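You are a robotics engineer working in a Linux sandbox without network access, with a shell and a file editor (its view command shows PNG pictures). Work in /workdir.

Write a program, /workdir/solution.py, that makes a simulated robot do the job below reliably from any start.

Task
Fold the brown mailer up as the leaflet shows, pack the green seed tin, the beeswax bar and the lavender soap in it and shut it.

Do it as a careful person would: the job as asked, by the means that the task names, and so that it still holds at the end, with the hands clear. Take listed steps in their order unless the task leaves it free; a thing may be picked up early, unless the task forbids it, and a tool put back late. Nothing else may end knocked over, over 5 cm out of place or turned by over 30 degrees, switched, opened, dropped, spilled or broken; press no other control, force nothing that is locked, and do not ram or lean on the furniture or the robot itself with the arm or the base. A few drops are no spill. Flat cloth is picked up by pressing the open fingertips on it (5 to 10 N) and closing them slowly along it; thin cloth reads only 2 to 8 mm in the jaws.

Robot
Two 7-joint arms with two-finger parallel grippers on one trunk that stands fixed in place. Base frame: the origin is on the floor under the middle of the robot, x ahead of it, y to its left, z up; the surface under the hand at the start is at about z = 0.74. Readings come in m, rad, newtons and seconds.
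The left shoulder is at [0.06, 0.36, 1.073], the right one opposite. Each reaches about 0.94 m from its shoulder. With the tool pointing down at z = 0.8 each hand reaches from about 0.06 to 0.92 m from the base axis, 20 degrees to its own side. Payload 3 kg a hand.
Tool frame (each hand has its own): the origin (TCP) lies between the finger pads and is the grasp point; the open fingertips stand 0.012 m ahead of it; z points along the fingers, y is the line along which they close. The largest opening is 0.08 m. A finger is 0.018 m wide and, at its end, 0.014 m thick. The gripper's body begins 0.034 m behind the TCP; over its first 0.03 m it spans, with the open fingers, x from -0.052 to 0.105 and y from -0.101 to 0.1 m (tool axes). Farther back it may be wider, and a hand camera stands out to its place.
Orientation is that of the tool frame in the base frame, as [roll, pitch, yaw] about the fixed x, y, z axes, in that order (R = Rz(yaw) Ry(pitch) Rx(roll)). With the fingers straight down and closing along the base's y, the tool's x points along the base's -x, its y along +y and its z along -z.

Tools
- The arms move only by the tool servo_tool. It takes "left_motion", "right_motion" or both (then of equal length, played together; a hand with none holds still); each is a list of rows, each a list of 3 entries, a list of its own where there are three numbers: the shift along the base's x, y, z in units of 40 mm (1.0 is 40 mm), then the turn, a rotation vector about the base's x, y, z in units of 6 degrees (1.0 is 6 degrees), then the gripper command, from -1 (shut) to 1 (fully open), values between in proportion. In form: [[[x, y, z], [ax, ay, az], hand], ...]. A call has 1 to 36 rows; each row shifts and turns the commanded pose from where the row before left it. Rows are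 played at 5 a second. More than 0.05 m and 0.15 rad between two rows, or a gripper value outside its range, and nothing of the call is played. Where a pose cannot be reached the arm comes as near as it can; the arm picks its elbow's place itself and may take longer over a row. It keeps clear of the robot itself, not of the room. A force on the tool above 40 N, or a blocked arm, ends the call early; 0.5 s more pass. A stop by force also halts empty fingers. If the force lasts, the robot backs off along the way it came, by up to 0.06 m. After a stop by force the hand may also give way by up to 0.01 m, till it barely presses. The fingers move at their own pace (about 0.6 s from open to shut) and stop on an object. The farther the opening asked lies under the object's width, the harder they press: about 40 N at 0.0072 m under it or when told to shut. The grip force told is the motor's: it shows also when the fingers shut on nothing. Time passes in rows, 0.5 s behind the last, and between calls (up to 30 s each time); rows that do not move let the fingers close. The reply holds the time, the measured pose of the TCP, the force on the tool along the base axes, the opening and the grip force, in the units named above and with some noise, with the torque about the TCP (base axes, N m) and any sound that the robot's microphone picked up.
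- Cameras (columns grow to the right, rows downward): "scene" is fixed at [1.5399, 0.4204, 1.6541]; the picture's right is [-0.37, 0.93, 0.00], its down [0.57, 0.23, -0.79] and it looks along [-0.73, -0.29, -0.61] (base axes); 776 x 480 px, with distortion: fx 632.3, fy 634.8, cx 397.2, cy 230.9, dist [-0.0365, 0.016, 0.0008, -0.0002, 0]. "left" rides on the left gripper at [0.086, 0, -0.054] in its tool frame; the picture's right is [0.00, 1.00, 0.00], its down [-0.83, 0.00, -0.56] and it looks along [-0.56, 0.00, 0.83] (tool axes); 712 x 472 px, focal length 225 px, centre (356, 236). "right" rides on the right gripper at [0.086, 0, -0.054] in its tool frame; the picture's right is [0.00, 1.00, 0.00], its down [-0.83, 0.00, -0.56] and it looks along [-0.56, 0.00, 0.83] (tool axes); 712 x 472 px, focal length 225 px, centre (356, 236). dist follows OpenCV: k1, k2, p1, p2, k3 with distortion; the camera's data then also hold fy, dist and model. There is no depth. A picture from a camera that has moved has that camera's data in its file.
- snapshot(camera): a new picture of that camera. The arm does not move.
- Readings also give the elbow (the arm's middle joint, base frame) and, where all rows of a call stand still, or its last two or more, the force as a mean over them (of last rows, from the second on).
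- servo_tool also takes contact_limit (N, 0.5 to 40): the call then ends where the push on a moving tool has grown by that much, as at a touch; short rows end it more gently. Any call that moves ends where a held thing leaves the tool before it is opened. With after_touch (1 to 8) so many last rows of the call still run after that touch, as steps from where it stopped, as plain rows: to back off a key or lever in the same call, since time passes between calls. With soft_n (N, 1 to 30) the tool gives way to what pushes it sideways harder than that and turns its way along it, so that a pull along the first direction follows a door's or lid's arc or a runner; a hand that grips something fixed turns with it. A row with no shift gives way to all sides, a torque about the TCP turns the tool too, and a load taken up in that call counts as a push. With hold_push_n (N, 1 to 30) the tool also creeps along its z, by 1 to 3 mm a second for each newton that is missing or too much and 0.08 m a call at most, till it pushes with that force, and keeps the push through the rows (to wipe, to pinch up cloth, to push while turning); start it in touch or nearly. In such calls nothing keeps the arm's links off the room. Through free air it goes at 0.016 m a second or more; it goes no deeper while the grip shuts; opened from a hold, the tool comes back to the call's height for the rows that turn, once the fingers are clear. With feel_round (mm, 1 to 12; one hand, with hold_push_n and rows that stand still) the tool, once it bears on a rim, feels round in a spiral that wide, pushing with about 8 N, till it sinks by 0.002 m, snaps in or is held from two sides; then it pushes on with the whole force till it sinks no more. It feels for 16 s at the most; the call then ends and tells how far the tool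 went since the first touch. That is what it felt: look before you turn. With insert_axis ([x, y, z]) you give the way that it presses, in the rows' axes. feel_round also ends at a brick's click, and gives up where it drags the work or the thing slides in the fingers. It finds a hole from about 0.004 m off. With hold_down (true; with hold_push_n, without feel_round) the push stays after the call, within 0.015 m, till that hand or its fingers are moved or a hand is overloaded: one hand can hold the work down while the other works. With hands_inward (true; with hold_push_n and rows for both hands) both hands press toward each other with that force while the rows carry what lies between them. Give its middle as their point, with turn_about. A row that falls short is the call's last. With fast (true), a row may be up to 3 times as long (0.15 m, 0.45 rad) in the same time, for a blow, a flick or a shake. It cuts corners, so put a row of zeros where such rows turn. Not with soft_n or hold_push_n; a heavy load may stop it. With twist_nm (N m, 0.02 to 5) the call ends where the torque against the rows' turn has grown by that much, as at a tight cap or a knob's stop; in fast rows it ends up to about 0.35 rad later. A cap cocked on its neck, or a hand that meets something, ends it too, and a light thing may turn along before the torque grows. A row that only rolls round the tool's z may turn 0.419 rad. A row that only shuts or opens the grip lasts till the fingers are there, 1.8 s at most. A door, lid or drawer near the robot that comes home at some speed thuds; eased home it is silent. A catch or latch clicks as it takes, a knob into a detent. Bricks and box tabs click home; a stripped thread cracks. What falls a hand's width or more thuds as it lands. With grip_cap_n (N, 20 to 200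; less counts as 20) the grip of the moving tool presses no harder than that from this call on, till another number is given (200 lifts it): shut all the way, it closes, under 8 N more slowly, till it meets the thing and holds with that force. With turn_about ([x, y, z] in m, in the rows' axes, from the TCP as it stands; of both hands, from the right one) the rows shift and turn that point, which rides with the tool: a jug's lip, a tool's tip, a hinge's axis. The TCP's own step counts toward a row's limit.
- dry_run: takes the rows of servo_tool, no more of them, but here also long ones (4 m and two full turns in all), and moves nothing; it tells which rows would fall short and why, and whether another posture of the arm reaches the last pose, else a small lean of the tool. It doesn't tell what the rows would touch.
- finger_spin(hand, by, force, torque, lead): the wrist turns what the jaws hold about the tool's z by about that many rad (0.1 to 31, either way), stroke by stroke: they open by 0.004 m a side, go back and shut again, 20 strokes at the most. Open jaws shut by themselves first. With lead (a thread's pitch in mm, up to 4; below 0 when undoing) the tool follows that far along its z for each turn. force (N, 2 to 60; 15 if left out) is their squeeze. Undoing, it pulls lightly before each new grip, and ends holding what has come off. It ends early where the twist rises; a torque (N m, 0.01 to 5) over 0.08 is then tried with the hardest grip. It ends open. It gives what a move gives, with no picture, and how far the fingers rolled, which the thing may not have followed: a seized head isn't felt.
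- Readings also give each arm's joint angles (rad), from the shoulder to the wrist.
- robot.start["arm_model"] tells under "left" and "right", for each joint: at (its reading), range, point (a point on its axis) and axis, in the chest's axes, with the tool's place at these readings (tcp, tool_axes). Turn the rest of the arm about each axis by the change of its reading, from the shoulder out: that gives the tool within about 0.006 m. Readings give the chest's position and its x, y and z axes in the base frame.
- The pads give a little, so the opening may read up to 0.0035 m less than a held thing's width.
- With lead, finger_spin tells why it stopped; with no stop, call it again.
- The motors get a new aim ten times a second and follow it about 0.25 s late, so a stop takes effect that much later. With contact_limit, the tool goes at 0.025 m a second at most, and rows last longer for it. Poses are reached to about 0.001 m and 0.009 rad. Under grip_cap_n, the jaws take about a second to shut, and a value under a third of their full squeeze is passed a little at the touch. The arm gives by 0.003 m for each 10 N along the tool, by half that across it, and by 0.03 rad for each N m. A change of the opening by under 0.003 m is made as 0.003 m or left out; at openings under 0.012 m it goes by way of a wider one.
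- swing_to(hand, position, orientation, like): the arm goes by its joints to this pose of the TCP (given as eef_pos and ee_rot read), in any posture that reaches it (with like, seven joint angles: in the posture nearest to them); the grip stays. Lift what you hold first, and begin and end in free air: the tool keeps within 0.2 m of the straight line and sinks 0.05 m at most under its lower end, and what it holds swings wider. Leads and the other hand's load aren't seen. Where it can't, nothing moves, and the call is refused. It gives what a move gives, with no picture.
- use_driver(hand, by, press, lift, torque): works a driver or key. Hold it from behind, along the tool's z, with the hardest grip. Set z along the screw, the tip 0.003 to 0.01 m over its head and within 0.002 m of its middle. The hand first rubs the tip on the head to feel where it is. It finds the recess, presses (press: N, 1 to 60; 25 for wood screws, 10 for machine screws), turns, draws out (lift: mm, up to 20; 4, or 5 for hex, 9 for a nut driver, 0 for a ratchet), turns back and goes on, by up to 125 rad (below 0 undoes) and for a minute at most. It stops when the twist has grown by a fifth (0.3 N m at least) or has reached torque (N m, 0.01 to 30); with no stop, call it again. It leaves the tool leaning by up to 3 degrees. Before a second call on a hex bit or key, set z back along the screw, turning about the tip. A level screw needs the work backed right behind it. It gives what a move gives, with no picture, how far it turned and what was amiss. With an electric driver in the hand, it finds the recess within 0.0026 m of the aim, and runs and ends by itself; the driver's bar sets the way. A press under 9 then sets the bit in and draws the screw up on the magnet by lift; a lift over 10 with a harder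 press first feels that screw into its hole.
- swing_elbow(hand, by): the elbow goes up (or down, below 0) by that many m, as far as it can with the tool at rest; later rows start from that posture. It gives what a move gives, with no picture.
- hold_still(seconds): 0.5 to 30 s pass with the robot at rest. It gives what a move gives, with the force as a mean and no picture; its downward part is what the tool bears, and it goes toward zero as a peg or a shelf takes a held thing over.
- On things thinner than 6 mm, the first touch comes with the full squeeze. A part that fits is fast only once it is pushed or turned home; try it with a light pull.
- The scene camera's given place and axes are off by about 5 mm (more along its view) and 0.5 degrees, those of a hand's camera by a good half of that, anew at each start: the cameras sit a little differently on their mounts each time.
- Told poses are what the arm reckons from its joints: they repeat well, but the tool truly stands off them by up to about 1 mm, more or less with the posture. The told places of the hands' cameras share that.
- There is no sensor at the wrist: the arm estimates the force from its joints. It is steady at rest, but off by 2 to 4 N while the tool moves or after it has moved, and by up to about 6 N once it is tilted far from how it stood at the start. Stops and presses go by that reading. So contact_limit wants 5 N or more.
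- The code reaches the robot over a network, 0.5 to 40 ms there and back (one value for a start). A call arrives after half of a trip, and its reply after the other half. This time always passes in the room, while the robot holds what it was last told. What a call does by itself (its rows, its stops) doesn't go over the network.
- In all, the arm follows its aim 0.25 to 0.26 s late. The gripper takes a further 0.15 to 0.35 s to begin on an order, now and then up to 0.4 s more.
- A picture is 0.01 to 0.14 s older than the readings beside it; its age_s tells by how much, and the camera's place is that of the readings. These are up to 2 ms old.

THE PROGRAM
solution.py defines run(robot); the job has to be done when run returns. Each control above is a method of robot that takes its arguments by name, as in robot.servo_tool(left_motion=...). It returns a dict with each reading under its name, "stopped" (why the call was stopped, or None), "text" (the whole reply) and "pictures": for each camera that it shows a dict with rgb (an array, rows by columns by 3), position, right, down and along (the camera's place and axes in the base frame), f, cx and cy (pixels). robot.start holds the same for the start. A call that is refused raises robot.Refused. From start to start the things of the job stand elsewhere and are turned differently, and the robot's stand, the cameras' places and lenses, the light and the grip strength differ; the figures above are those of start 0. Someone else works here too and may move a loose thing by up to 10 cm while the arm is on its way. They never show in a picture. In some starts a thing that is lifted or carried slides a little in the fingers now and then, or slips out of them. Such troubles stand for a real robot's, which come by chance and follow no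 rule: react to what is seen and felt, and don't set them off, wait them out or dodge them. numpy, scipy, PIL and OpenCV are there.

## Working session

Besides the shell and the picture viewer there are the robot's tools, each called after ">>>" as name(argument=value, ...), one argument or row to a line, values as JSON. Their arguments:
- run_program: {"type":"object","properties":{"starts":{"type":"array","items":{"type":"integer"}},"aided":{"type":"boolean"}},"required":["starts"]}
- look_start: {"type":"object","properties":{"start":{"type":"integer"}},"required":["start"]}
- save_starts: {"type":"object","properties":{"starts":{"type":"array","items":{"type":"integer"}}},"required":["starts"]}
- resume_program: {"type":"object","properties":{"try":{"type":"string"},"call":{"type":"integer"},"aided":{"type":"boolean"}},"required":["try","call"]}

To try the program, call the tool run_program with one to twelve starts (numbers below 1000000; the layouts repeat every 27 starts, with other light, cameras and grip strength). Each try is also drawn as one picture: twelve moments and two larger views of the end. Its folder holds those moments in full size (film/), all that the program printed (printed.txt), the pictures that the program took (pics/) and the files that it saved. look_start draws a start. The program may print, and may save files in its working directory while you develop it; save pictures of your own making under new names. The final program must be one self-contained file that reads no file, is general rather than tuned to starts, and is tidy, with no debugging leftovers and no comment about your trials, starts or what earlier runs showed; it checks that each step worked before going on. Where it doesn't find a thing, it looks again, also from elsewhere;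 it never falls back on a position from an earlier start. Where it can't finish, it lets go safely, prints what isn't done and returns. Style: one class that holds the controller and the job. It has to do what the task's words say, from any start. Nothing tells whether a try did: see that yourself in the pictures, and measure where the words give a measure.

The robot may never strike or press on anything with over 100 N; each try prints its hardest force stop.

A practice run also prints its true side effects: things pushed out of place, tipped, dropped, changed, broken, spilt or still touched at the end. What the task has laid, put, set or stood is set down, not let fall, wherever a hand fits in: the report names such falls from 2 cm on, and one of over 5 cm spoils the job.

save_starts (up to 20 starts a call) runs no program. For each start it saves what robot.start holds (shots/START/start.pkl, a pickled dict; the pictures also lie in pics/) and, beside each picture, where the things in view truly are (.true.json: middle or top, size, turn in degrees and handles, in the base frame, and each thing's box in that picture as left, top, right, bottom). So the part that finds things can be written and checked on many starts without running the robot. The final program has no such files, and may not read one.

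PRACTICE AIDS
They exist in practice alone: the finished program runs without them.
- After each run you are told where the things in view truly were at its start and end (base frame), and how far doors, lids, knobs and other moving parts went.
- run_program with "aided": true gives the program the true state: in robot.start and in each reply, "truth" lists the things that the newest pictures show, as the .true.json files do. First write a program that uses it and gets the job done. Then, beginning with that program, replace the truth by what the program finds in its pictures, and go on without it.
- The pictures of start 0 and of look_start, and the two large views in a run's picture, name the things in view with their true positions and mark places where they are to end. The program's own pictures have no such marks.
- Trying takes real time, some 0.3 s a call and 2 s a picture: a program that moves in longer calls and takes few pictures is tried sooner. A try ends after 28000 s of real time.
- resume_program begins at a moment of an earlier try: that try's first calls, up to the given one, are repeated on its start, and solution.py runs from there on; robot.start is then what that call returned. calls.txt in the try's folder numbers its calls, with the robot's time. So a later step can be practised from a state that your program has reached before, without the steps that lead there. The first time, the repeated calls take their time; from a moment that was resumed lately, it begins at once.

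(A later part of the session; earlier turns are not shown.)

```bash
cd /workdir && cat src/a_head.py src/b_core.py
```

```text
"""Fold a roll-end mailer from its flat blank, pack three goods in it and shut it.

Lengths are in mm and angles in degrees. World points use the base's x and y, with z counted from the
table. Mailer points lie about the middle of its floor: x along the creases of the front and back
walls, y toward the lid. A pose is the place of the fingertips, the tool's axes and, if given, the
opening of the jaws.
"""
import contextlib
import itertools
import re
from functools import partial

import cv2
import numpy as np
from scipy.linalg import block_diag
from scipy.optimize import least_squares
from scipy.spatial.transform import Rotation

HANDS = ("left", "right")
OTHER = {"left": "right", "right": "left"}
SIDE = {"left": 1, "right": -1}
TABLE = 740.0
TIP = 12.6
UP = np.array([0.0, 0.0, 1.0])

# The arms: modified Denavit-Hartenberg rows, the sense of each reading, and where they stand.
LINKS = ((0, 0, 0), (0, 0, -90), (0, 316, 90), (82.5, 0, 90), (-82.5, 384, -90), (0, 0, 90), (88, 0, 90))
SENSE = {"left": np.array([-1, 1, -1, -1, -1, -1, -1]), "right": np.array([1, 1, 1, -1, 1, -1, 1])}
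SHOULDER = {"left": np.array([60, 360, 1073 - TABLE]), "right": np.array([60, -360, 1073 - TABLE])}
WRIST = 207 + TIP
STIFFNESS = 2.6  # newtons for each mm by which a hand is held off its aim
ARM = 17  # of an arm's spheres, so many cover its links and the rest its hand

# The leaflet's width, depth and height, and the height reckoned for anything else in the way.
LEAFLET = (420, 153, 265)
CLUTTER = 130

# The goods' length, width and height; which chroma differs from the table's, by how much, and from what height up.
GOODS = {
    "green seed tin": ((61, 43, 17), 0, -0.24, 10),
    "lavender soap": ((62, 40, 18), 1, -0.27, 0),
    "beeswax bar": ((66, 34, 17), 1, 0.27, 0),
}
ROUNDING = 3  # the radius of their edges

# In the order of packing: the side of the mailer, and the x at which each is let go and comes to rest.
PLACES = {"green seed tin": (1, 30, 46), "beeswax bar": (-1, -33, -50.5), "lavender soap": (0, -4.5, -4.5)}

# The point about which the flat blank needs least room to turn.
PIVOT = np.array([0.0, 37.0, 3.0])

# Outlines that have to stay clear: of the finished box, with the side flaps out, and with all flaps out.
BOX = [(x, y, z) for x in (-96, 0, 96) for y, z in ((-55, 0), (55, 0), (125, 200))]
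FLAPS = BOX + [(x, y, 0) for x in (-217, -150, 150, 217) for y in (-50, 0, 50)]
BLANK = FLAPS + [(x, y, 0) for x in (-135, -70, 0, 70, 135) for y in (-109, 120, 190, 260)]

# The orthophoto of the table: its cell size and the world place of every cell.
CELL = 4.0
GRID = np.stack(np.meshgrid(np.arange(100, 1150, CELL), np.arange(-650, 850, CELL), indexing="ij"), -1)
PLANE = np.dstack([GRID, np.zeros(GRID.shape[:2])])


def sin(degrees):
    return np.sin(np.radians(degrees))


def cos(degrees):
    return np.cos(np.radians(degrees))


def wrap(degrees):
    return (degrees + 180) % 360 - 180


def bearing(vector):
    return np.degrees(np.arctan2(vector[1], vector[0]))


def turn(x=0.0, y=0.0, z=0.0):
    """The matrix of a rotation vector."""
    return cv2.Rodrigues(np.radians([x, y, z], dtype=float))[0]


def turn_between(start, end):
    """The rotation vector that takes one set of axes to another."""
    return Rotation.from_matrix(end @ start.T).as_rotvec(degrees=True)


def down(camera, lean_y=0.0, lean_x=0.0):
    """Tool axes with the fingers down, the camera toward a bearing and the wrist leaning to +y and +x."""
    c, s = cos(camera), sin(camera)
    return turn(y=lean_x) @ turn(x=-lean_y) @ np.array([[c, s, 0], [s, -c, 0], [0, 0, -1.0]])


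def raised(pose, height):
    return (pose[0] + height * UP, *pose[1:])


def sides_of(outline):
    """The sides of a convex outline: start, way along, way out and length."""
    corners = np.c_[outline, np.zeros(len(outline))]
    for start, end in zip(corners, np.roll(corners, -1, 0)):
        length = np.linalg.norm(end - start)
        out = np.cross(end - start, UP) / length
        yield start, (end - start) / length, out * np.sign(out @ (start - corners.mean(0))), length


def rim_of(outline):
    """Points along both faces of a panel's rim, points a millimetre farther along, and points just beside the rim."""
    rim = []
    for (start, along, out, length), face in itertools.product(sides_of(outline), (0, 3)):
        count = int(length / 18) + 1
        for point in start + np.outer(np.arange(count) + 0.5, along) * length / count:
            rim.append((point + face * UP, point + face * UP + along, point + np.clip(face, 0.1, 2.9) * UP + 0.8 * out))
    return np.swapaxes(rim, 0, 1)


def cut_panels():
    """The blank's panels, parents first: name -> (parent, point on the crease, way out of it, outline)."""
    def across(half):
        return half + [(-x, y) for x, y in half[::-1]]

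    def along(half):
        return half + [(x, -y) for x, y in half[::-1]]

    panels = {
        "floor": (None, None, None, across([(93.3, -51.5), (93.3, 51.5)])),
        "front": ("floor", (0, -51.5), (0, -1), across([(90, -51.5), (90, -108.7)])),
        "back": ("floor", (0, 51.5), (0, 1), across([(90, 51.5), (90, 109.5)])),
        "lid": ("back", (0, 109.5), (0, 1), across([(82, 109.5), (82, 209.1)])),
        "tuck": ("lid", (0, 209.1), (0, 1), across([(81, 209.1), (81, 235), (74, 252), (58, 260.5)])),
    }
    ear = [(90, 54.2), (133, 54.2), (137, 58.2), (137, 90.8), (112, 104.9), (90, 106.5)]
    wing = [(82, 112.5), (90, 114), (98, 117), (106, 123), (114, 131), (123, 143), (130.5, 155), (130.5, 187), (82, 202)]
    for side in (1, -1):
        for name, parent, outline in (
                ("front ear", "front", [(x, -y) for x, y in ear]),
                ("back ear", "back", ear),
                ("outer", "floor", along([(93.3, 52.7), (151.3, 52.7)])),
                ("top", ("outer", side), along([(151.3, 48.5), (158.2, 48.5)])),
                ("inner", ("top", side), along([(158.2, 48.5), (214.6, 45.6)])),
                ("wing", "lid", wing)):
            outline = [(side * x, y) for x, y in outline]
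            panels[name, side] = (parent, (outline[0][0], 0), (side, 0), outline)
    return panels


PANELS = cut_panels()
CREASES = list(PANELS)[1:]
RIMS = {name: rim_of(panel[3]) for name, panel in PANELS.items()}
BOUNDS = {name: np.array([(*out[:2], out @ start) for start, _, out, _ in sides_of(panel[3])]) for name, panel in PANELS.items()}


class MailerJob:
    def __init__(self, robot):
        self.robot = robot
        self.reply = robot.start
        self.limits = np.array(robot.start["arm_model"]["left"]["range"]).T
        self.aim = {hand: self.pose(hand) for hand in HANDS}
        self.gap = {hand: self.opening(hand) for hand in HANDS}
        self.mounts = {camera: np.zeros(6) for camera in ("scene",) + HANDS}
        self.wood = {camera: np.zeros(3) for camera in self.mounts}
        self.state = np.zeros(3 + len(CREASES))
        self.goods = {}
        self.stowed = set()
        self.locked = set()
        self.balked = set()
        self.clicks = 0
        self.held = self.pressing = self.work_place = self.certainty = None
        self.leaflet = self.support = self.bare = self.siding = None
        self.clutter = np.full(GRID.shape[:2], np.inf)

    # ------------------------------------------------------------------ readings

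    def heed(self, reply):
        """Count the clicks that the robot has heard, and keep the readings of a reply that has any."""
        self.clicks += bool(re.search("heard:.*click", reply["text"]))
        if "left_eef_pos" in reply:
            self.reply = reply
        return reply

    def pose(self, hand):
        axes = Rotation.from_euler("xyz", self.reply[hand + "_ee_rot"]).as_matrix()
        return np.array(self.reply[hand + "_eef_pos"]) * 1000 - TABLE * UP + TIP * axes[:, 2], axes

    def joints(self, hand):
        return np.array(self.reply[hand + "_joint angles"])

    def opening(self, hand):
        return self.reply[hand + "_finger_gap"] * 1000

    @property
    def centre(self):
        return np.array([*self.state[:2], 0.0])

    @property
    def yaw(self):
        return self.state[2]

    def angle(self, crease):
        return self.state[3 + CREASES.index(crease)]

    def expect(self, angles):
        for crease, angle in angles.items():
            self.state[3 + CREASES.index(crease)] = angle

    def world(self, pose):
        """A pose given about the mailer, in the world."""
        spin = turn(z=self.yaw)
        return (self.centre + spin @ pose[0], spin @ pose[1], *pose[2:])

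    def local(self, point):
        return (point - self.centre) @ turn(z=self.yaw)

    def footprint(self, *place):
        """The cells that the flat blank covers, as it lies or at another place and turn."""
        return self.stencil([panel[3] for panel in PANELS.values()], *place or (self.centre, self.yaw))

    def folded(self):
        """For each panel, the turn and shift that take it from the flat blank to its place in the world."""
        places = {"floor": (turn(z=self.yaw), self.centre)}
        for crease, angle in zip(CREASES, self.state[3:]):
            parent, point, way, _ = PANELS[crease]
            spin, shift = places[parent]
            fold, point = turn(way[1] * angle, -way[0] * angle), np.array([*point, 1.5])
            places[crease] = spin @ fold, shift + spin @ (point - fold @ point)
        return places

    def rims(self):
        return np.hstack([RIMS[name] @ spin.T + shift for name, (spin, shift) in self.folded().items()])

    def card_points(self):
        """World points along the rims of all panels."""
        return np.vstack([RIMS[name][0, RIMS[name][0, :, 2] > 0] @ spin.T + shift for name, (spin, shift) in self.folded().items()])

    # ------------------------------------------------------------------ the arms' shape

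    @staticmethod
    def chain(hand, joints):
        """The frames of the seven links and of the fingertips."""
        frame = np.eye(4)
        frame[:3, 3] = SHOULDER[hand]
        frames = []
        for (a, d, twist), angle in zip(LINKS, SENSE[hand] * joints + (0, 0, 0, 0, 0, np.pi, 0)):
            c, s, ct, st = np.cos(angle), np.sin(angle), 1 - abs(twist) / 90, twist / 90
            frame = frame @ [[c, -s, 0, a], [s * ct, c * ct, -st, -st * d], [s * st, c * st, ct, ct * d], [0, 0, 0, 1]]
            frames.append(frame)
        return np.array(frames + [frame @ [[-1, 0, 0, 0], [0, -1, 0, 0], [0, 0, 1, WRIST], [0, 0, 0, 1]]])

    @staticmethod
    def hand_spheres(gap=0.0):
        """Spheres (x, y, z, radius) about the fingertips that cover fingers, gripper, camera and wrist."""
        body = [(0, y, z, 22) for y in np.linspace(-80, 80, 7) for z in (-68, -100)]
        fingers = [(0, side * (gap / 2 + radius * 0.85), z, radius)
                   for side in (-1, 1) for z, radius in ((-8, 8), (-21, 10), (-36, 13))]
        camera = [(95, 0, -80, 21), (60, 0, -98, 12), (-42, -8, -62, 11), (-42, 8, -62, 11), (-42, 0, -82, 13)]
        return np.array(body + fingers + camera + [(0, 0, z, 45) for z in (-150, -190, -230, -265)])

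    def hand_at(self, tip, axes, gap=0.0):
        balls = self.hand_spheres(gap)
        return np.c_[tip + balls[:, :3] @ axes.T, balls[:, 3]]

    def spheres(self, hand, joints, gap=0.0):
        """World spheres that cover a whole arm; the left arm is the right one's mirror image."""
        side = 1 if hand == "right" else -1
        frames = self.chain(hand, joints)
        links = {
            2: [(0, 0, z, 62) for z in (-220, -165, -110, -50)],
            3: [(0, 0, z, 62) for z in (-60, 0, 60)],
            4: [(0, 0, z, 60) for z in (-310, -260, -210)] + [(0, side * 78, z, 35) for z in (-200, -150, -100, -50)]
               + [(0, side * 75, 0, 52)],
            5: [(0, 0, 0, 52), (45, 20, 0, 52)],
            7: self.hand_spheres(gap),
        }
        return np.vstack([np.c_[np.array(balls)[:, :3] @ frames[link, :3, :3].T + frames[link, :3, 3], np.array(balls)[:, 3]]
                          for link, balls in links.items()])

    def solve(self, hand, pose, joints, rounds=40):
        """Joints that reach a pose by least steps, as the robot's own controller takes them, and the miss."""
        for _ in range(rounds):
            frames = self.chain(hand, joints)
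            tip = frames[7, :3, 3]
            error = np.r_[pose[0] - tip, 3.5 * turn_between(frames[7, :3, :3], pose[1])]
            miss = np.linalg.norm(error)
            if miss < 0.5:
                break
            axes = frames[:7, :3, 2] * SENSE[hand][:, None]
            rates = np.c_[np.cross(axes, tip - frames[:7, :3, 3]), 200 * axes].T
            step = rates.T @ np.linalg.solve(rates @ rates.T + 100 * np.eye(6), error * min(1, 80 / miss))
            joints = np.clip(joints + step, *self.limits)
        return joints, miss

    @staticmethod
    def spare_reach(hand, tips, axes):
        """How much farther from the shoulder the wrist could be with the fingertips at these places."""
        wrist = tips - WRIST * axes[:, 2] - SHOULDER[hand]
        along = wrist @ axes[:, 2]
        across = np.linalg.norm(wrist - along[..., None] * axes[:, 2], axis=-1)
        return 719 - np.hypot(along, across - 88)

    def room(self, points, but=()):
        """How far world points are from the leaflet, the clutter and the loose goods."""
        room = np.maximum(self.at(self.clutter, points), points[..., 2] - CLUTTER)
        if self.leaflet:
            width, depth, height = LEAFLET
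            x, y, z = np.moveaxis((points - self.leaflet[0]) @ turn(z=self.leaflet[1]), -1, 0)
            face = (z * depth - y * height) / np.hypot(depth, height)
            room = np.minimum(room, np.max([np.abs(x) - width / 2, face, z - height, y - depth - 50], 0))
        for name, (centre, yaw) in self.goods.items():
            if name not in (*but, self.held):
                beyond = np.abs((points - centre) @ turn(z=yaw)) - np.multiply(GOODS[name][0], (0.5, 0.5, 1))
                room = np.minimum(room, np.linalg.norm(beyond.clip(0), axis=-1))
        return room

    def hand_room(self, tips, axes, gap=0.0, but=()):
        """The room round a hand with its fingertips at each of these places."""
        balls = self.hand_spheres(gap)
        return (self.room(np.asarray(tips)[..., None, :] + balls[:, :3] @ axes.T, but) - balls[:, 3]).min(-1)

    @staticmethod
    def apart(these, those):
        """For each of these spheres, its distance from the nearest of those."""
        return (np.linalg.norm(these[:, None, :3] - those[:, :3], axis=2) - those[:, 3]).min(1) - these[:, 3]

    def fixtures(self, hand):
        """Spheres over both shoulders' columns, the other shoulder and the mailer."""
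        columns = [(*SHOULDER[side][:2], z, 70) for side in HANDS for z in (20, 100, 180)] + [(*SHOULDER[OTHER[hand]], 90)]
        card = self.card_points()
        return np.vstack([columns, np.c_[card, np.full(len(card), 4)]])

    def surroundings(self, hand):
        other = OTHER[hand]
        return np.vstack([self.spheres(other, self.joints(other), self.gap[other]), self.fixtures(hand)])

    def clearance(self, balls, around):
        """How far an arm, beyond its shoulder, is from anything else, and its forearm from folding onto it."""
        others = np.minimum(self.apart(balls, around), np.minimum(self.room(balls[:, :3]), balls[:, 2]) - balls[:, 3])
        return min(others[2:].min(), 2 * (self.apart(balls[10:15], balls[:3]).min() - 48))

    @staticmethod
    def narrow(room):
        return max(0, 50 - room) ** 2 / 10

    def follow(self, hand, joints, way, around):
        """What it costs to servo through poses from these joints, and the arm's spheres at each of them."""
        path, misses = [], []
        for pose in way:
            joints, miss = self.solve(hand, pose, joints, 15)
            path.append(joints)
            misses.append(miss)
        path, shapes = np.array(path), np.array([self.spheres(hand, joints, self.gap[hand]) for joints in path])
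        cramped = max(0, 28 - 100 * np.abs(path[:, None] - self.limits).min())
        inward, stretch = max(0, -path[:, 2].min()), max(0, 1.05 - path[:, 3].min())
        room = min(self.clearance(balls[:ARM], around) for balls in shapes)
        return 30 * max(misses) + cramped ** 2 / 8 + 80 * inward ** 2 + 500 * stretch ** 2 + self.narrow(room), shapes

    def postures(self, hand, way, around):
        """Postures in which to begin a way, the plainest first: cost, joints and the spheres along the way."""
        heading = np.radians(bearing(way[0][0] - SHOULDER[hand])) * SENSE[hand][0]
        middle = self.limits[:, 6].mean()
        for wrist, swivel in itertools.product((0, 2, -2), (0, 0.7, -0.7, 1.4)):
            seed = np.array([heading - 0.8 * swivel, 0.3 + 0.4 * abs(swivel), swivel, 1.9, wrist, 0.9, 0])
            seed[6] = np.radians(bearing(way[0][1][:, 0] @ self.chain(hand, seed)[7, :3, :3])) * SENSE[hand][6]
            seed[6] = np.clip((seed[6] - middle + np.pi) % (2 * np.pi) - np.pi + middle, *self.limits[:, 6])
            joints, _ = self.solve(hand, way[0], seed)
            cost, shapes = self.follow(hand, joints, way, around)
            cost += 8 * abs(swivel) + 3 * abs(wrist) + np.abs(joints - self.joints(hand)).max()
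            yield cost, joints, shapes

    def effort(self, hand, way):
        """The cost of a way in its best posture, with the other arm out of the way."""
        return min(option[0] for option in self.postures(hand, way, self.fixtures(hand)))

    def posture(self, hand, way, partner=()):
        """The cost and the joints of the best posture for a way that leaves room for the other hand's coming one."""
        other = OTHER[hand]
        partners = list(self.postures(other, partner, self.fixtures(other))) if partner else []
        options = []
        for cost, joints, mine in self.postures(hand, way, self.fixtures(hand) if partner else self.surroundings(hand)):
            cost += min([more + self.narrow(min(self.apart(np.vstack(these[:, :ARM]), np.vstack(those)).min()
                                                for these, those in ((mine, theirs), (theirs, mine))))
                         for more, _, theirs in partners], default=0)
            options.append((cost, joints))
            if cost < 8:
                break
        return min(options, key=lambda option: option[0])

    # ------------------------------------------------------------------ moving

    def move(self, left=(), right=(), step=30.0, sweep=7.0, retries=2, **options):
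        """Servo through world poses, both hands in time. Returns why the robot stopped early, if it did."""
        ways = {hand: way for hand, way in zip(HANDS, (left, right)) if len(way)}
        rows, heading = {hand: [] for hand in ways}, []
        for index in range(max(map(len, ways.values()))):
            legs = {}
            for hand, way in ways.items():
                (was, were), (tip, axes, *gap) = self.aim[hand], way[min(index, len(way) - 1)]
                legs[hand] = tip - was - TIP * (axes - were)[:, 2], turn_between(were, axes)
                self.aim[hand], self.gap[hand] = (np.array(tip, float), axes), gap[0] if gap else self.gap[hand]
            size = max(max(np.linalg.norm(shift) / step, np.linalg.norm(spin) / sweep) for shift, spin in legs.values())
            count = int(size + 0.999) or 1
            heading += [index] * count
            for hand, (shift, spin) in legs.items():
                jaws = min(self.gap[hand] / 40 - 1, 1)
                rows[hand] += [[(shift / count / 40).tolist(), (spin / count / 6).tolist(), jaws]] * count
        for first in range(0, len(heading), 36):
            self.heed(self.robot.servo_tool(**{hand + "_motion": rows[hand][first:first + 36] for hand in rows}, **options))
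            stop, aims = self.reply["stopped"], dict(self.aim)
            if not stop and "out of reach" in self.reply["text"]:
                self.aim.update({hand: self.pose(hand) for hand in ways})
                if max(np.linalg.norm(self.aim[hand][0] - aims[hand][0]) for hand in ways) > 6:
                    raise ValueError("a pose is out of reach")
                break
            if not stop:
                continue
            touched = "as much as was asked" in stop or "left the tool" in stop
            self.aim.update({hand: self.pose(hand) for hand in (ways if touched else HANDS)})
            if touched:
                return stop
            # A jolt on a hand that only keeps the card in place is no reason to give the move up.
            anchors = [hand for hand in HANDS if hand == self.pressing or hand not in ways and aims[hand][0][2] < 60]
            snagged = re.search(r"row (\d+) \((\w+) hand\)", stop)
            if not snagged or snagged[2] not in anchors or not retries:
                raise RuntimeError(stop)
            if snagged[2] not in ways:
                self.go(snagged[2], aims[snagged[2]], step=4, retries=0)
            index = heading[min(first + int(snagged[1]), len(heading)) - 1]
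            return self.move(left[index:] or left[-1:], right[index:] or right[-1:], step, sweep, retries - 1, **options)
        for hand in ways:
            if np.linalg.norm(self.pose(hand)[0] - self.aim[hand][0]) > 16:
                raise RuntimeError(f"the {hand} hand is held back")
        return None

    def go(self, hand, *way, **options):
        return self.move(**{hand: way}, **options)

    def work(self, hand, *way, **options):
        """Servo through poses given about the mailer."""
        return self.go(hand, *map(self.world, way), **options)

    def shift(self, hand, by=(0, 0, 0), back=0.0, **options):
        """Move a hand by a world vector and back along its fingers."""
        tip, axes = self.aim[hand]
        return self.go(hand, (tip + by - back * axes[:, 2], axes), **options)

    def rise(self, hand, height):
        """Go straight up, or as far up as the arm can."""
            return self.shift(hand, height * UP, step=18)

    def grip(self, hand, gap, force=200):
        self.go(hand, (*self.aim[hand], gap), grip_cap_n=force)

    def wait(self, seconds):
        if self.heed(self.robot.hold_still(seconds=seconds))["stopped"]:
            raise RuntimeError(self.reply["stopped"])

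    def press(self, hand, force, axes=None):
        """Press the fingertips straight down on flat card, by aiming so far under it that the arm gives."""
        tip, were = self.aim[hand]
        self.pressing = hand
        for _ in range(2):
            level = min(self.pose(hand)[0][2], 5.5)
            self.go(hand, (np.array([*tip[:2], level - force / STIFFNESS]), were if axes is None else axes), step=4, sweep=3)
        if self.pose(hand)[0][2] > 10:
            raise RuntimeError(f"the {hand} hand is not pressing on flat card")

    def lift_off(self, height):
        """Raise the hand that presses on the card."""
        tip, axes = self.aim[self.pressing]
        self.go(self.pressing, (np.array([*tip[:2], 10]), axes), (np.array([*tip[:2], 10 + height]), axes), step=12)
        self.pressing = None

    def let_go(self, hand, gap=30, back=50):
        """Open and draw back; shutting the jaws there tells whether the card has clung to a finger."""
        tip, axes = self.aim[hand]
        for _ in range(4):
            self.grip(hand, gap)
            self.go(hand, *[(tip - distance * axes[:, 2], axes) for distance in (4, 10, 18, 28, back)], step=16)
            self.grip(hand, 0, 20)
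            if self.opening(hand) < 1.2:
                return
            self.go(hand, (tip, axes), step=8, contact_limit=8)
        raise RuntimeError(f"the card clings to the {hand} hand")

    def routes(self, hand, way, partner=()):
        """Free swings to the first of these world poses, in the posture that suits them all: both ends, and the joints."""
        around = self.surroundings(hand)
        goal = self.posture(hand, way, partner)[1]

        def room_at(joints):
            return self.clearance(self.spheres(hand, joints, self.gap[hand]), around)

        def climb(pose, joints, height):
            path, strain, rise = [joints], 0, max(0, height - pose[0][2])
            for _ in range(int(rise / 20)):
                joints, miss = self.solve(hand, raised(pose, 20), joints)
                if miss > 1:
                    break
                strain = max(strain, np.abs(joints - path[-1]).max() - 0.14)
                pose = raised(pose, 20)
                path.append(joints)
            return pose[:2], path[-1], path[:0:-2], strain

        least, others = min(0, room_at(self.joints(hand))), []
        for heights in ((0, 0), (150, 0), (150, 150), (260, 0), (0, 260), (260, 260), (350, 350), (450, 450)):
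            ends, (start, end), climbs, strains = zip(*map(climb, (self.aim[hand], way[0]), (self.joints(hand), goal), heights))
            swing = np.linspace(start, end, 14)[1:-1]
            room = min(map(room_at, itertools.chain(swing, *climbs)))
            tips, line = np.array([self.chain(hand, joints)[7, :3, 3] for joints in swing]), np.linspace(ends[0][0], ends[1][0], 20)
            if tips[:, 2].min() < line[:, 2].min() - 35 or np.linalg.norm(tips[:, None] - line, axis=2).min(1).max() > 180:
                room = min(room, line[:, 2].min() - 50 - LEAFLET[2])  # the robot will find a way of its own
            if room >= 25 and not any(strains):
                yield ends, end
            elif room >= least:
                others.append((100 * sum(strains) - min(room, 25), ends, end))
        yield from (route[1:] for route in sorted(others, key=lambda route: route[0]))

    def travel(self, hand, *way, partner=(), yielding=False):
        """Swing to the first of these world poses. Where no way is free, the arm unfolds, or the other one yields if it is idle."""
        for (start, (tip, axes)), joints in self.routes(hand, way, partner):
            try:
                if np.linalg.norm(start[0] - self.aim[hand][0]) > 1:
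                    self.go(hand, start, step=40)
                position = ((tip - TIP * axes[:, 2] + TABLE * UP) / 1000).tolist()
                orientation = Rotation.from_matrix(axes).as_euler("xyz").tolist()
                self.heed(self.robot.swing_to(hand=hand, position=position, orientation=orientation, like=joints.tolist()))
            except (ValueError, self.robot.Refused):
                continue
            if self.reply["stopped"]:
                raise RuntimeError(self.reply["stopped"])
            self.aim[hand] = self.pose(hand)
            if np.linalg.norm(tip - way[0][0]) > 1 or way[0][2:] not in ((), (self.gap[hand],)):
                self.go(hand, way[0], step=40)
            return
        other, outward = OTHER[hand], (self.aim[hand][0] - SHOULDER[hand]) * (1, 1, 0)
        if np.linalg.norm(outward) < 320:
            self.shift(hand, outward * (360 / np.linalg.norm(outward) - 1))
        elif yielding or self.aim[other][0][2] < 200:
            raise RuntimeError(f"no free way for the {hand} hand")
        else:
            self.travel(other, (np.array([420, 480 * SIDE[other], 400]), down(110 * SIDE[other])), yielding=True)
            yielding = True
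        self.travel(hand, *way, partner=partner, yielding=yielding)

    def come(self, hand, *way, partner=()):
        """Travel to the first of these poses about the mailer."""
        self.travel(hand, *map(self.world, way), partner=[self.world(pose) for pose in partner])

    def make_way(self, hand, *places):
        """Take the other hand well out of the way of this one's work, which may lead to these places."""
        other = OTHER[hand]
        self.park(other, least=max([350, *(SIDE[other] * place[1] + 230 for place in places)]))

    def park(self, *hands, least=-np.inf):
        """Take hands up and aside, with their cameras on the mailer."""
        for hand in sorted(hands, key=lambda hand: (self.aim[hand][0][2] > 300, -self.aim[hand][0][2])):
            side = SIDE[hand]
            y = side * max(side * self.centre[1] + 200, least)
            tip, axes = np.array([np.clip(self.centre[0] - 60, 440, 520), y, 315]), down(110 * side, 18 * side)
            if np.linalg.norm(tip - self.aim[hand][0]) > 40 or np.linalg.norm(turn_between(self.aim[hand][1], axes)) > 10:
                self.travel(hand, (tip, axes))
```

```bash
cd /workdir && cat src/f_fold.py | head -420
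```

```text
    # ------------------------------------------------------------------ poses about the mailer

    @staticmethod
    def finger_extent(axes, normal):
        """How far the shut fingertips reach from their middle along a direction."""
        return 9.6 * abs(normal @ axes[:, 0]) + 12 * abs(normal @ axes[:, 1])

    @staticmethod
    def on_wall(side, angle, radius, lean, x=0.0, camera=None, extent=8.0):
        """Fingertips against the outside of the front (-1) or back (1) wall, at a radius from its crease."""
        y = 51.5 + radius * cos(angle) + 1.5 * sin(angle) + extent * cos(lean)
        z = 1.5 + radius * sin(angle) - 1.5 * cos(angle) - extent * sin(lean)
        return np.array([x, side * y, z]), down(90 * side if camera is None else camera, lean * side), 0

    def on_ear(self, side, wall, wall_angle, angle, radius, height, axes):
        """Fingertips against the outside of an ear of the front (-1) or back (1) wall."""
        up = np.array([0, wall * cos(wall_angle), sin(wall_angle)])
        inward = np.array([0, -wall * sin(wall_angle), cos(wall_angle)])
        out = np.array([side, 0, 0])
        normal = out * sin(angle) - inward * cos(angle)
        touch = (side * 90, wall * 51.5, 1.5) + up * height + radius * (out * cos(angle) + inward * sin(angle))
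        return touch + normal * (1.5 + self.finger_extent(axes, normal)), axes, 0

    @staticmethod
    def tilted(side, tilt, pose):
        """A pose carried along as one side of the mailer is raised about the opposite edge of its floor."""
        spin, edge = turn(y=-side * tilt), np.array([-side * 93, 0, 0])
        return (edge + spin @ (pose[0] - edge), spin @ pose[1], *pose[2:])

    def on_flap(self, side, outer, bend, radius, lean, deeper=0.0, tilt=0.0, y=0.0, gap=0.0, out=0.0):
        """The back of a finger against a side flap's inner wall, which is bent against its outer wall."""
        x, z = (93.3, 1.5) + sum(length * np.array([cos(angle), sin(angle)]) for length, angle in (
            (58, outer), (6.9, outer + bend / 2), (radius, outer + bend), (1.5, outer + bend - 90)))
        axes = down(-90, 0, side * lean)
        touch = self.tilted(side, tilt, (np.array([side * x, y, z]), axes))[0]
        behind = (12 + gap / 2) * np.array([side * cos(lean), 0, -sin(lean)])
        return touch + behind + deeper * axes[:, 2] + (side * out, 0, 0), axes, gap

    @staticmethod
    def astride(side, x, z, gap, lean=0.0):
        """The jaws astride a side wall, with the outer finger's pad at x and z."""
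        return np.array([side * (x - gap / 2 * cos(lean)), 0, z + gap / 2 * sin(lean)]), down(-90, 0, side * lean)

    @staticmethod
    def on_lid(angle, height):
        """A point up the lid, which stands at an angle, and the ways up it and out of its inside."""
        up = np.array([0, -sin(angle - 1.5), cos(angle - 1.5)])
        return (0, 53, 59.5) + height * up, up, np.array([0, -up[2], up[1]])

    def on_wing(self, side, angle, height, radius, lid, swivel, out=0.0):
        """A corner of the fingertips against the outside of a wing."""
        point, _, forward = self.on_lid(lid, height)
        outward = np.array([side, 0, 0])
        normal = outward * sin(angle) - forward * cos(angle)
        axes = turn(z=side * swivel) @ down(90 - 90 * side, 0, 42 * side)
        corner = axes @ (np.tanh(4 * normal @ axes) * (9.6, 12, 0))
        touch = point + outward * (82 + out) + radius * (outward * cos(angle) + forward * sin(angle))
        return touch + corner + normal * (1.5 + self.finger_extent(axes, normal) - normal @ corner), axes, 0

    def on_tuck(self, lid, angle, radius, lean, off=0.0, deeper=0.0):
        """An edge of the fingertips on the outside of the tuck flap."""
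        _, along, inward = self.on_lid(lid + angle, 0)
        axes = down(-90, -lean)
        touch = self.on_lid(lid, 99.6)[0] + radius * along - (1.5 + off) * inward + (0, deeper, 0)
        return touch + axes @ (-9 * np.tanh(8 * inward @ axes[:, 0]), 0, 0.6), axes, 0

    def round_tuck(self, lid, angle):
        """The jaws on both faces of the tuck flap, from its left corner."""
        along = self.on_lid(lid + angle, 0)[1]
        return self.on_lid(lid, 99.6)[0] + 26 * along + (-58, 0, 0), turn(x=lid + angle - 1.5) @ down(0, 0, -55)

    def round_front(self, x, camera, lean=0.0, height=38.0):
        """The jaws on both faces of the front wall, from above."""
        angle = np.clip(self.angle("front"), 78, 92)
        return np.array([x, -51.5 - (height + 5) / np.tan(np.radians(angle)), height]), down(camera, angle - 90, lean)

    # ------------------------------------------------------------------ holding and moving the mailer

    def take_hold(self, hand, pose, *then, partner=()):
        """Close the jaws on card at the pose that a function gives, after a close look."""
        def back(distance):
            tip, axes = pose()
            return tip - distance * axes[:, 2], axes, 36

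        self.come(hand, raised(back(35), 35), pose(), *then, partner=partner)
        self.look()
        self.work(hand, back(35))
        if self.work(hand, pose(), step=8, contact_limit=7):
            raise RuntimeError("the fingers came down on the card")
        self.grip(hand, 0)
        if not 1.2 < self.opening(hand) < 14:
            raise RuntimeError("the jaws missed the card")

    def front_hold(self, hand):
        side = SIDE[hand]
        return self.round_front(-56 * side, 90 + 90 * side, -30 * side)

    @staticmethod
    def side_hold(hand):
        return np.array([-90.0 * SIDE[hand], -22, 42]), down(-90, -38)

    def settle(self, poses, outline, yaw):
        """Move the mailer to where these poses can be taken, unless they can be here."""
        upright = self.angle("front") > 66
        yaw = yaw if upright and abs(wrap(self.yaw - yaw - 5)) > 18 else self.yaw
        near = self.centre if yaw == self.yaw else np.array([max(self.work_place[0][0], 560 - yaw / 1.7), self.centre[1], 0])
        stations = self.stations(poses, outline, yaw, near, stay=35 * (yaw == self.yaw), swivels=(0, -10, 10) if upright else (0,))
        place, yaw = self.first_free(stations)
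        if np.linalg.norm(place - self.centre) < 13 and yaw == self.yaw:
            return
        if upright:
            self.carry(place, yaw)
        else:
            self.drag(place)
        self.review()

    def drag(self, place):
        """Slide the mailer along under a fingertip on its floor."""
        way = [(np.array([0, -8, 6]) + t * self.local(place), down(-90)) for t in np.linspace(0, 1, 4)]
        hand = min(HANDS, key=lambda hand: self.effort(hand, [self.world(pose) for pose in way]))
        self.make_way(hand, place)
        self.pin(hand, *way[0][0][:2], way[0][1], 9, *way)
        self.shift(hand, 1.08 * (place - self.centre), step=6)
        self.state[:2] = place[:2]
        self.lift_off(100)

    def carry(self, place, yaw):
        """Move and turn the mailer by its front wall, just clear of the table."""
        by = wrap(yaw - self.yaw)
        options = []
        for hand, camera in itertools.product(HANDS, (0, 180)):
            tip, axes = self.round_front(0, camera)
            way = [((place - self.centre) * t @ turn(z=self.yaw) + turn(z=by * t) @ tip + 7 * UP, turn(z=by * t) @ axes)
                   for t in np.linspace(0, 1, 7)]
            cost = self.effort(hand, [self.world(pose) for pose in way])
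            room = min(self.hand_room(*self.world(pose)) for pose in way)
            options.append((cost + 8 * max(0, 15 - room), hand, camera, way))
        _, hand, camera, way = min(options, key=lambda option: option[0])
        self.make_way(hand, place)
        self.take_hold(hand, lambda: self.round_front(0, camera), *way)
        tip, axes = self.aim[hand]
        by, start = wrap(yaw - self.yaw), self.centre
        way = [(start + (place - start) * t + turn(z=by * t) @ (tip - start), turn(z=by * t) @ axes) for t in np.linspace(0, 1, 7)]
        try:
            stop = self.go(hand, *[raised(pose, 7) for pose in way], step=14, sweep=4)
        finally:
            by = turn_between(axes, self.pose(hand)[1])[2]
            self.state[:3] = *(self.pose(hand)[0] + turn(z=by) @ (start - tip))[:2], self.yaw + by
        if stop:
            raise RuntimeError(stop)
        self.go(hand, way[-1], step=2, contact_limit=8)
        self.let_go(hand)

    # ------------------------------------------------------------------ laying the blank out

    def plan_work(self):
        """Choose where the blank is to lie, and map how far each cell of the table is out of the work's way."""
        circle = [(233 * cos(angle), 37 + 233 * sin(angle), 0) for angle in range(0, 360, 15)]
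        poses = {"right": [(PIVOT, down(-90, -8)), self.on_wall(-1, 1, 68, 3, 30), self.on_wall(-1, 1, 66, 0, 30, 0),
                           self.on_wall(-1, 55, 45, 22, 30), self.on_wall(-1, 135, 45, 24, 30)],
                 "left": [(np.array([-25, 12, 6]), down(90, 22)), self.on_wall(1, 8, 215, 42)]}
        self.work_place = place, yaw = self.stations(poses, circle, 0, np.array([560, self.centre[1], 0]), GOODS)[0][1:]
        _, aside, turned = self.stations(self.crease_poses(), BLANK, yaw, place, GOODS, stay=35)[0]
        pivot = place + turn(z=yaw) @ PIVOT
        drag = pivot - self.world((PIVOT, np.eye(3)))[0]
        free = np.any([self.footprint(self.centre + t * drag, self.yaw) | self.footprint(place + 1.1 * t * (aside - place), turned)
                       for t in np.linspace(0, 1, 5)], 0)
        free |= self.stencil([self.oblong(110, 420, 210)], place, yaw)
        free |= (np.linalg.norm(GRID - pivot[:2], axis=2) < 233) | self.stencil([self.oblong(220, 470, 20)], place, 0)
        behind = (GRID[..., 0] > place[0]) & (np.abs(GRID[..., 1] - place[1]) < 200)
        self.siding = self.distance_to(free | behind)

    def lay_out(self):
        """Pin the blank with one fingertip, drag it to its place and push it round the pin with the other hand."""
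        place, yaw = self.work_place
        goal = place + turn(z=yaw) @ PIVOT
        for _ in range(24):
            pivot = self.centre + turn(z=self.yaw) @ PIVOT
            drag, by = goal - pivot, wrap(yaw - self.yaw)
            there = np.linalg.norm(drag) < 16
            if there and abs(by) < 5:
                break
            hand = "right" if there or self.spare_reach("right", pivot, down(-90, -8)) > 12 else "left"
            axes = down(90 * SIDE[hand], 8 * SIDE[hand])
            if hand != self.pressing or np.linalg.norm(self.aim[hand][0] - pivot) > 32:
                if self.pressing:
                    self.lift_off(40)
                if self.aim[hand][0][2] > 60 or np.linalg.norm(self.aim[hand][0] - pivot) > 120:
                    self.park(OTHER[hand], least=350 if hand == "left" else -np.inf)
                    pushes = [(goal + 200 * turn(z=angle)[:, 0], down(90)) for angle in (130, 80, 30) if hand == "right"]
                    self.travel(hand, (pivot + 70 * UP, axes, 0), (pivot, axes), (goal, axes), partner=pushes)
                    self.look()
                pivot = self.centre + turn(z=self.yaw) @ PIVOT
                self.go(hand, (pivot + 30 * UP, axes), (pivot + 6 * UP, axes), step=15)
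                self.press(hand, 9)
                self.look()
            elif there:
                self.push_round(1.1 * by)
            else:
                self.go(hand, (self.aim[hand][0] + drag * (1.15, 1.15, 0), axes), step=6)
                self.state[:2] += drag[:2]
                self.look()
        if self.pressing:
            self.lift_off(50)
        self.review()
        if self.in_the_way():
            self.clear_table()

    def push_round(self, by):
        """One stroke of the left fingertips on an edge of the blank, round the pin of the right ones."""
        sense = np.sign(by)
        pin = self.pose("right")[0] * (1, 1, 0)
        edges = (((188, -47), (0, -1), 70), ((-188, 47), (0, 1), 70), ((81, 224), (1, 0), 45), ((-137, -76), (-1, 0), 40),
                 ((101, -105.7), (0.07, -1), 20), ((-118, 191), (-0.3, 0.95), 14))
        other = self.spheres("right", self.joints("right"))
        options = []
        for (edge, normal, most), camera in itertools.product(edges, (60, 90, 120)):
            point, normal = (np.array([sense * x, y, 0]) @ turn(z=-self.yaw) for x, y in (edge, normal))
            arm = self.centre + point - pin
            axes, way = down(camera), []
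            for angle in np.linspace(0, np.clip(by, -most, most), int(min(abs(by), most) / 6) + 2):
                spin = turn(z=angle)
                tip = pin + spin @ (arm + normal * self.finger_extent(axes, spin @ normal)) + 0.6 * UP
                spoke, outward = bearing(tip - pin), np.hypot(*(tip - SHOULDER["left"])[:2])
                beside = abs(wrap(spoke - camera)) < 75 and wrap(spoke - bearing(pin - SHOULDER["left"]) - 60) > -8
                balls = np.vstack([self.hand_at(tip + rise * UP, axes) for rise in (0, 70, 140)])
                room = min(self.hand_room(tip, axes), self.apart(balls, other).min() - 12, outward - 315)
                if not beside or min(self.spare_reach("left", tip, axes), room) < 12:
                    break
                way.append((tip, axes, 0))
                reached = angle
            if len(way) > 1:
                cost = self.posture("left", way[::4] + way[-1:])[0] / 3 + 100 * (edge in self.balked)
                options.append((abs(reached) - cost, abs(reached), way, edge, normal))
        for _, angle, way, edge, normal in sorted(options, key=lambda option: -option[0]):
            start = way[0][0] + 10 * normal, *way[0][1:]
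            end = way[-1][0] + 10 * turn(z=sense * angle) @ normal, *way[-1][1:]
            if any(self.routes("left", [raised(start, 50), start, *way[::4]])):
                break
        else:
            raise RuntimeError("no edge of the blank is in reach")
        self.balked.add(edge)
        self.travel("left", raised(start, 50), start, *way[::4])
        away = end[0] + (end[0] - pin) / 8 + 90 * UP, end[1]
        self.go("left", raised(start, 10), raised(start, 4), step=12)
        self.go("left", start, *way, end, step=7)
        self.go("left", raised(end, 20), away, step=12)
        self.balked.clear()
        by = 0.9 * sense * angle
        self.state[:3] = *(pin + turn(z=by) @ (self.centre - pin) - angle / 3.5 * turn(z=by / 2) @ normal)[:2], self.yaw + by
        self.look()

    # ------------------------------------------------------------------ front and back walls

    def pin(self, hand, x, y, axes, force, *then, partner=()):
        """Come over a point of the mailer, look, and press it on the table."""
        low = np.array([x, y, 11.0]), axes, 0
        self.come(hand, raised(low, 80), low, *then, partner=partner)
        self.look()
        self.work(hand, raised(low, 40), low, step=15)
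        self.press(hand, force)

    def rub(self, angle, radius=55):
        return self.on_wall(-1, angle, radius, -1, 30, 0, 12)

    def rub_front_up(self):
        """Feel for the table and for the flat front wall's edge, press on that and rub it up."""
        self.come("right", raised(self.rub(0, 66), 60), self.rub(0), self.rub(40))
        self.look()
        self.work("right", raised(self.rub(0, 66), 8), step=12)
        self.work("right", raised(self.rub(0, 66), -3), step=2.5)
        table = self.pose("right")[0][2]
        self.work("right", *[raised(self.rub(0, radius), table) for radius in (66, 54)], step=2.5)
        give = self.local(self.aim["right"][0] - self.pose("right")[0] + self.centre)[1]
        radius = np.clip(54 + give - 6, 49, 55)
        self.work("right", *[raised(self.rub(angle, radius), table) for angle in (0, 0, 4, 8, 15, 22, 30, 38)], step=2.5)
        self.wait(3)
        self.work("right", self.rub(28, 56), self.rub(18, 70), raised(self.rub(0, 70), 60), step=6)
        self.expect({"front": 15})
        self.look("front")

    def fold_front(self):
        """Raise the front wall's edge off the table, then get under it and bend it well past upright."""
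        def bend(angle, radius=45, lean=24):
            return self.on_wall(-1, angle, radius, lean, 30, extent=10)

        self.pin("left", -25, 12, down(90, 22), 19, partner=[self.rub(0), self.rub(40), bend(35, 48, 20), bend(138)])
        for _ in range(3):
            if self.angle("front") < 11:
                self.rub_front_up()
        start = max(2, self.angle("front") - 20)
        way = [bend(*values) for values in ((2, 53.5, 3), (8, 53.5, 5), (16, 53.5, 8), (25, 52, 14), (35, 48, 20), (55, 45, 22),
                                            (75,), (90,), (105,), (120,), (130,), (138,)) if values[0] >= start]
        outside = bend(start, 70, 3)
        self.come("right", raised(outside, 50), outside, *way[::3])
        self.work("right", raised(outside, 8), outside, step=12)
        self.work("right", *way, step=4.5)
        self.wait(6)
        self.work("right", *map(bend, (120, 100, 80, 60)), bend(60, 90), step=10)
        self.expect({"front": 80})
        self.lift_off(70)
        self.review("front")

    @staticmethod
    def crease_poses():
        """One hand on the flat back wall, and the other's way as it swings the floor up by the front wall."""
        swing = [(np.array([60, 51.5 - 103 * cos(angle) + 34 * sin(lean), 1.5 + 103 * sin(angle) + 34 * cos(lean)]), down(0, lean))
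                 for angle, lean in ((0, -4), (10, -4), (20, -2), (35, 0), (50, 2), (65, 3), (80, 4), (90, 5), (96, 6))]
        return {"left": [(np.array([-65.0, 84, 6]), down(90, 22))], "right": swing}

    def crease_back(self):
        """The lid is too limp to lift the back wall by, so hold that flat and swing the floor up instead."""
        (presser,), way = self.crease_poses().values()
        self.settle(self.crease_poses(), BLANK, 0)
        self.pin("left", *presser[0][:2], presser[1], 18, partner=way[2::2])
        self.take_hold("right", lambda: self.round_front(60, 0, height=35.5), *way[2::2])
        stop = self.work("right", *way, step=8)
        if not stop:
            self.wait(10)
            stop = self.work("right", *way[6:3:-1], step=8)
        if stop:
            raise RuntimeError(stop)
        self.lift_off(25)
        self.work("left", (np.array([-65, 130, 70]), presser[1]), (np.array([-65, 300, 90]), presser[1]))
        self.work("right", *way[3:0:-1], step=8)
        self.work("right", way[0], step=3, contact_limit=8)
        self.let_go("right", 40)
        self.expect({"front": 38, "back": 46})
        self.review("front", "back")

    def fold_walls(self):
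        """Bend the back wall and then the front wall so far over that they spring back to upright."""
        def back(angle, radius=47, lean=42):
            return self.on_wall(1, angle, radius, lean)

        def front(angle, radius=47, lean=42):
            return self.on_wall(-1, angle, radius, lean)

        leaning = down(-90, -22)
        holder = np.array([-10.0, -22, 14]), leaning
        outside = front(27, 70, 20)
        self.settle({"right": [(np.array([-10, -22, 3]), down(-90)), outside, front(90, 47, 26), front(150, 47, 35)],
                     "left": [back(8, 215), back(160, 47, 26)]}, BLANK, 0)
        under = [back(8, 215), back(10, 150), back(15, 110), back(25, 75)]
        self.pin("right", -10, -22, down(-90), 12, holder, outside, front(90, 47, 26), front(150),
                 partner=[under[0], back(90), back(150)])
        self.press("right", 19, self.world(holder)[1])
        self.come("left", raised(under[0], 160), *under, back(90))
        self.work("left", *under)
        self.work("left", back(40, 55), *map(back, (55, 70, 85, 100, 115, 130, 138, 144, 150)), step=6)
        self.wait(2)
        self.lift_off(14)
        self.work("right", (np.array([-10, -55, 70]), leaning), (np.array([0, -105, 75]), leaning), outside, step=12)
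        self.work("left", back(148, 47, 34), back(152, 47, 30), back(156, 47, 28), back(160, 47, 26), step=3, sweep=2.5)
        self.wait(8)
        # Leaning late keeps the edges of the gripper, which push the lid aside, off the crease of the tuck flap.
        rising = (36, 54, 20), (48, 50, 20), (60, 47, 20), (75, 47, 21), (90, 47, 26), (105, 47, 34), (120,)
        self.work("right", *[front(*values) for values in rising], step=5, sweep=3)
        self.move([self.world(back(*values)) for values in ((152, 47, 32), (144, 47, 38), (136,))],
                  [self.world(front(*values)) for values in ((128,), (136,), (143, 47, 40))], step=5, sweep=3)
        self.work("right", front(149, 47, 37), front(153, 47, 35), step=5, sweep=3)
        self.wait(12)
        ease = ((130,), (110,), (90,), (70, 50, 34), (45, 65, 25))
        self.move([self.world(back(*values)) for values in ease], [self.world(front(*values)) for values in ease], step=10)
        self.move([self.world(back(30, 110, 35)), self.world(back(40, 200, 25))], [self.world(front(60, 110, 15))])
        self.expect({"front": 86, "back": 85, "lid": -17})
        self.expect({(ear, side): -11 for ear in ("front ear", "back ear") for side in (1, -1)})
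        self.review("front", "back", "lid")

    # ------------------------------------------------------------------ ears and side walls

    def fold_ears(self, side):
        """Hold the front wall with one hand and bend both ears of a side in with the other."""
        hand = "right" if side > 0 else "left"

        def back(angle, radius, height, swivel, lean_y, lean_x, wall):
            return self.on_ear(side, 1, wall, angle, radius, height, down(-90 + side * swivel, lean_y, side * lean_x))

        def front(angle, radius, height, lean_y, lean_x):
            return self.on_ear(side, -1, 87, angle, radius, height, down(-90, lean_y, side * lean_x))

        def beside(x, y, z, axes=down(-90 + side * 20, -2, 25 * side)):
            return np.array([side * x, y, z]), axes, 0

        behind = [beside(175, 30, 100), beside(160, 60, 30), beside(158, 81, 16), beside(135, 81, 15)]
        backs = [back(*values) for values in (
            (15, 43, 14, 20, 0, 25, 85), (30, 41, 14, 15, 2, 25, 88), (45, 40, 14, 5, 0, 25, 88), (60, 39, 14, 0, -8, 25, 88),
            (75, 38, 15, 0, -13, 23, 88), (90, 36, 16, 0, -14, 20, 88), (120, 33, 18, 0, -14, 10, 83),
            (140, 31, 21, 0, -14, 5, 76), (155, 31, 23, 0, -12, 2, 70), (165, 31, 25, 0, -10, 0, 66))]
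        fronts = [front(*values) for values in (
            (-28, 38, 24, -3, 18), (0, 36, 24, -3, 18), (30, 35, 24, -3, 20), (60, 34, 24, -3, 22), (90, 34, 24, -3, 22),
            (120, 33, 24, 0, 16), (140, 33, 26, 0, 12), (155, 33, 28, 2, 10), (165, 33, 29, 3, 8))]
        poses = self.roll_poses(side)
        poses[hand] += [behind[2], backs[-1], fronts[0]]
        self.settle(poses, FLAPS, -90)
        way = behind + backs[::3] + fronts[::4]
        self.take_hold(OTHER[hand], partial(self.front_hold, OTHER[hand]), partner=way)
        self.come(hand, *way)
        self.look()
        if self.angle(("back ear", side)) < 80:
            self.work(hand, *behind[1:], step=12)
            self.work(hand, *backs, step=7)
            self.wait(10)
            away = beside(120, 8, 25, down(-90, -14, 20 * side)), beside(135, -20, 75, fronts[0][1])
            self.work(hand, *backs[7:4:-1], *away, step=9)
            self.expect({("back ear", side): 97, "back": 69})
        if self.angle(("front ear", side)) < 80:
            self.work(hand, raised(fronts[0], 50), fronts[0], step=15)
            self.work(hand, *fronts[1:], step=7)
            self.wait(10)
            self.work(hand, *fronts[6:3:-1], beside(120, -22, 30, fronts[4][1]), beside(135, -30, 100, fronts[4][1]), step=9)
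            self.expect({("front ear", side): 98})
        self.let_go(OTHER[hand])
        self.review(("back ear", side), ("front ear", side), "back")

    def right_back_wall(self, hand):
        """Bending the ears has pushed the back wall out: pull it upright again by one of them."""
        side = -SIDE[hand]
        crease = np.array([0, 51.5, 1.5])
```

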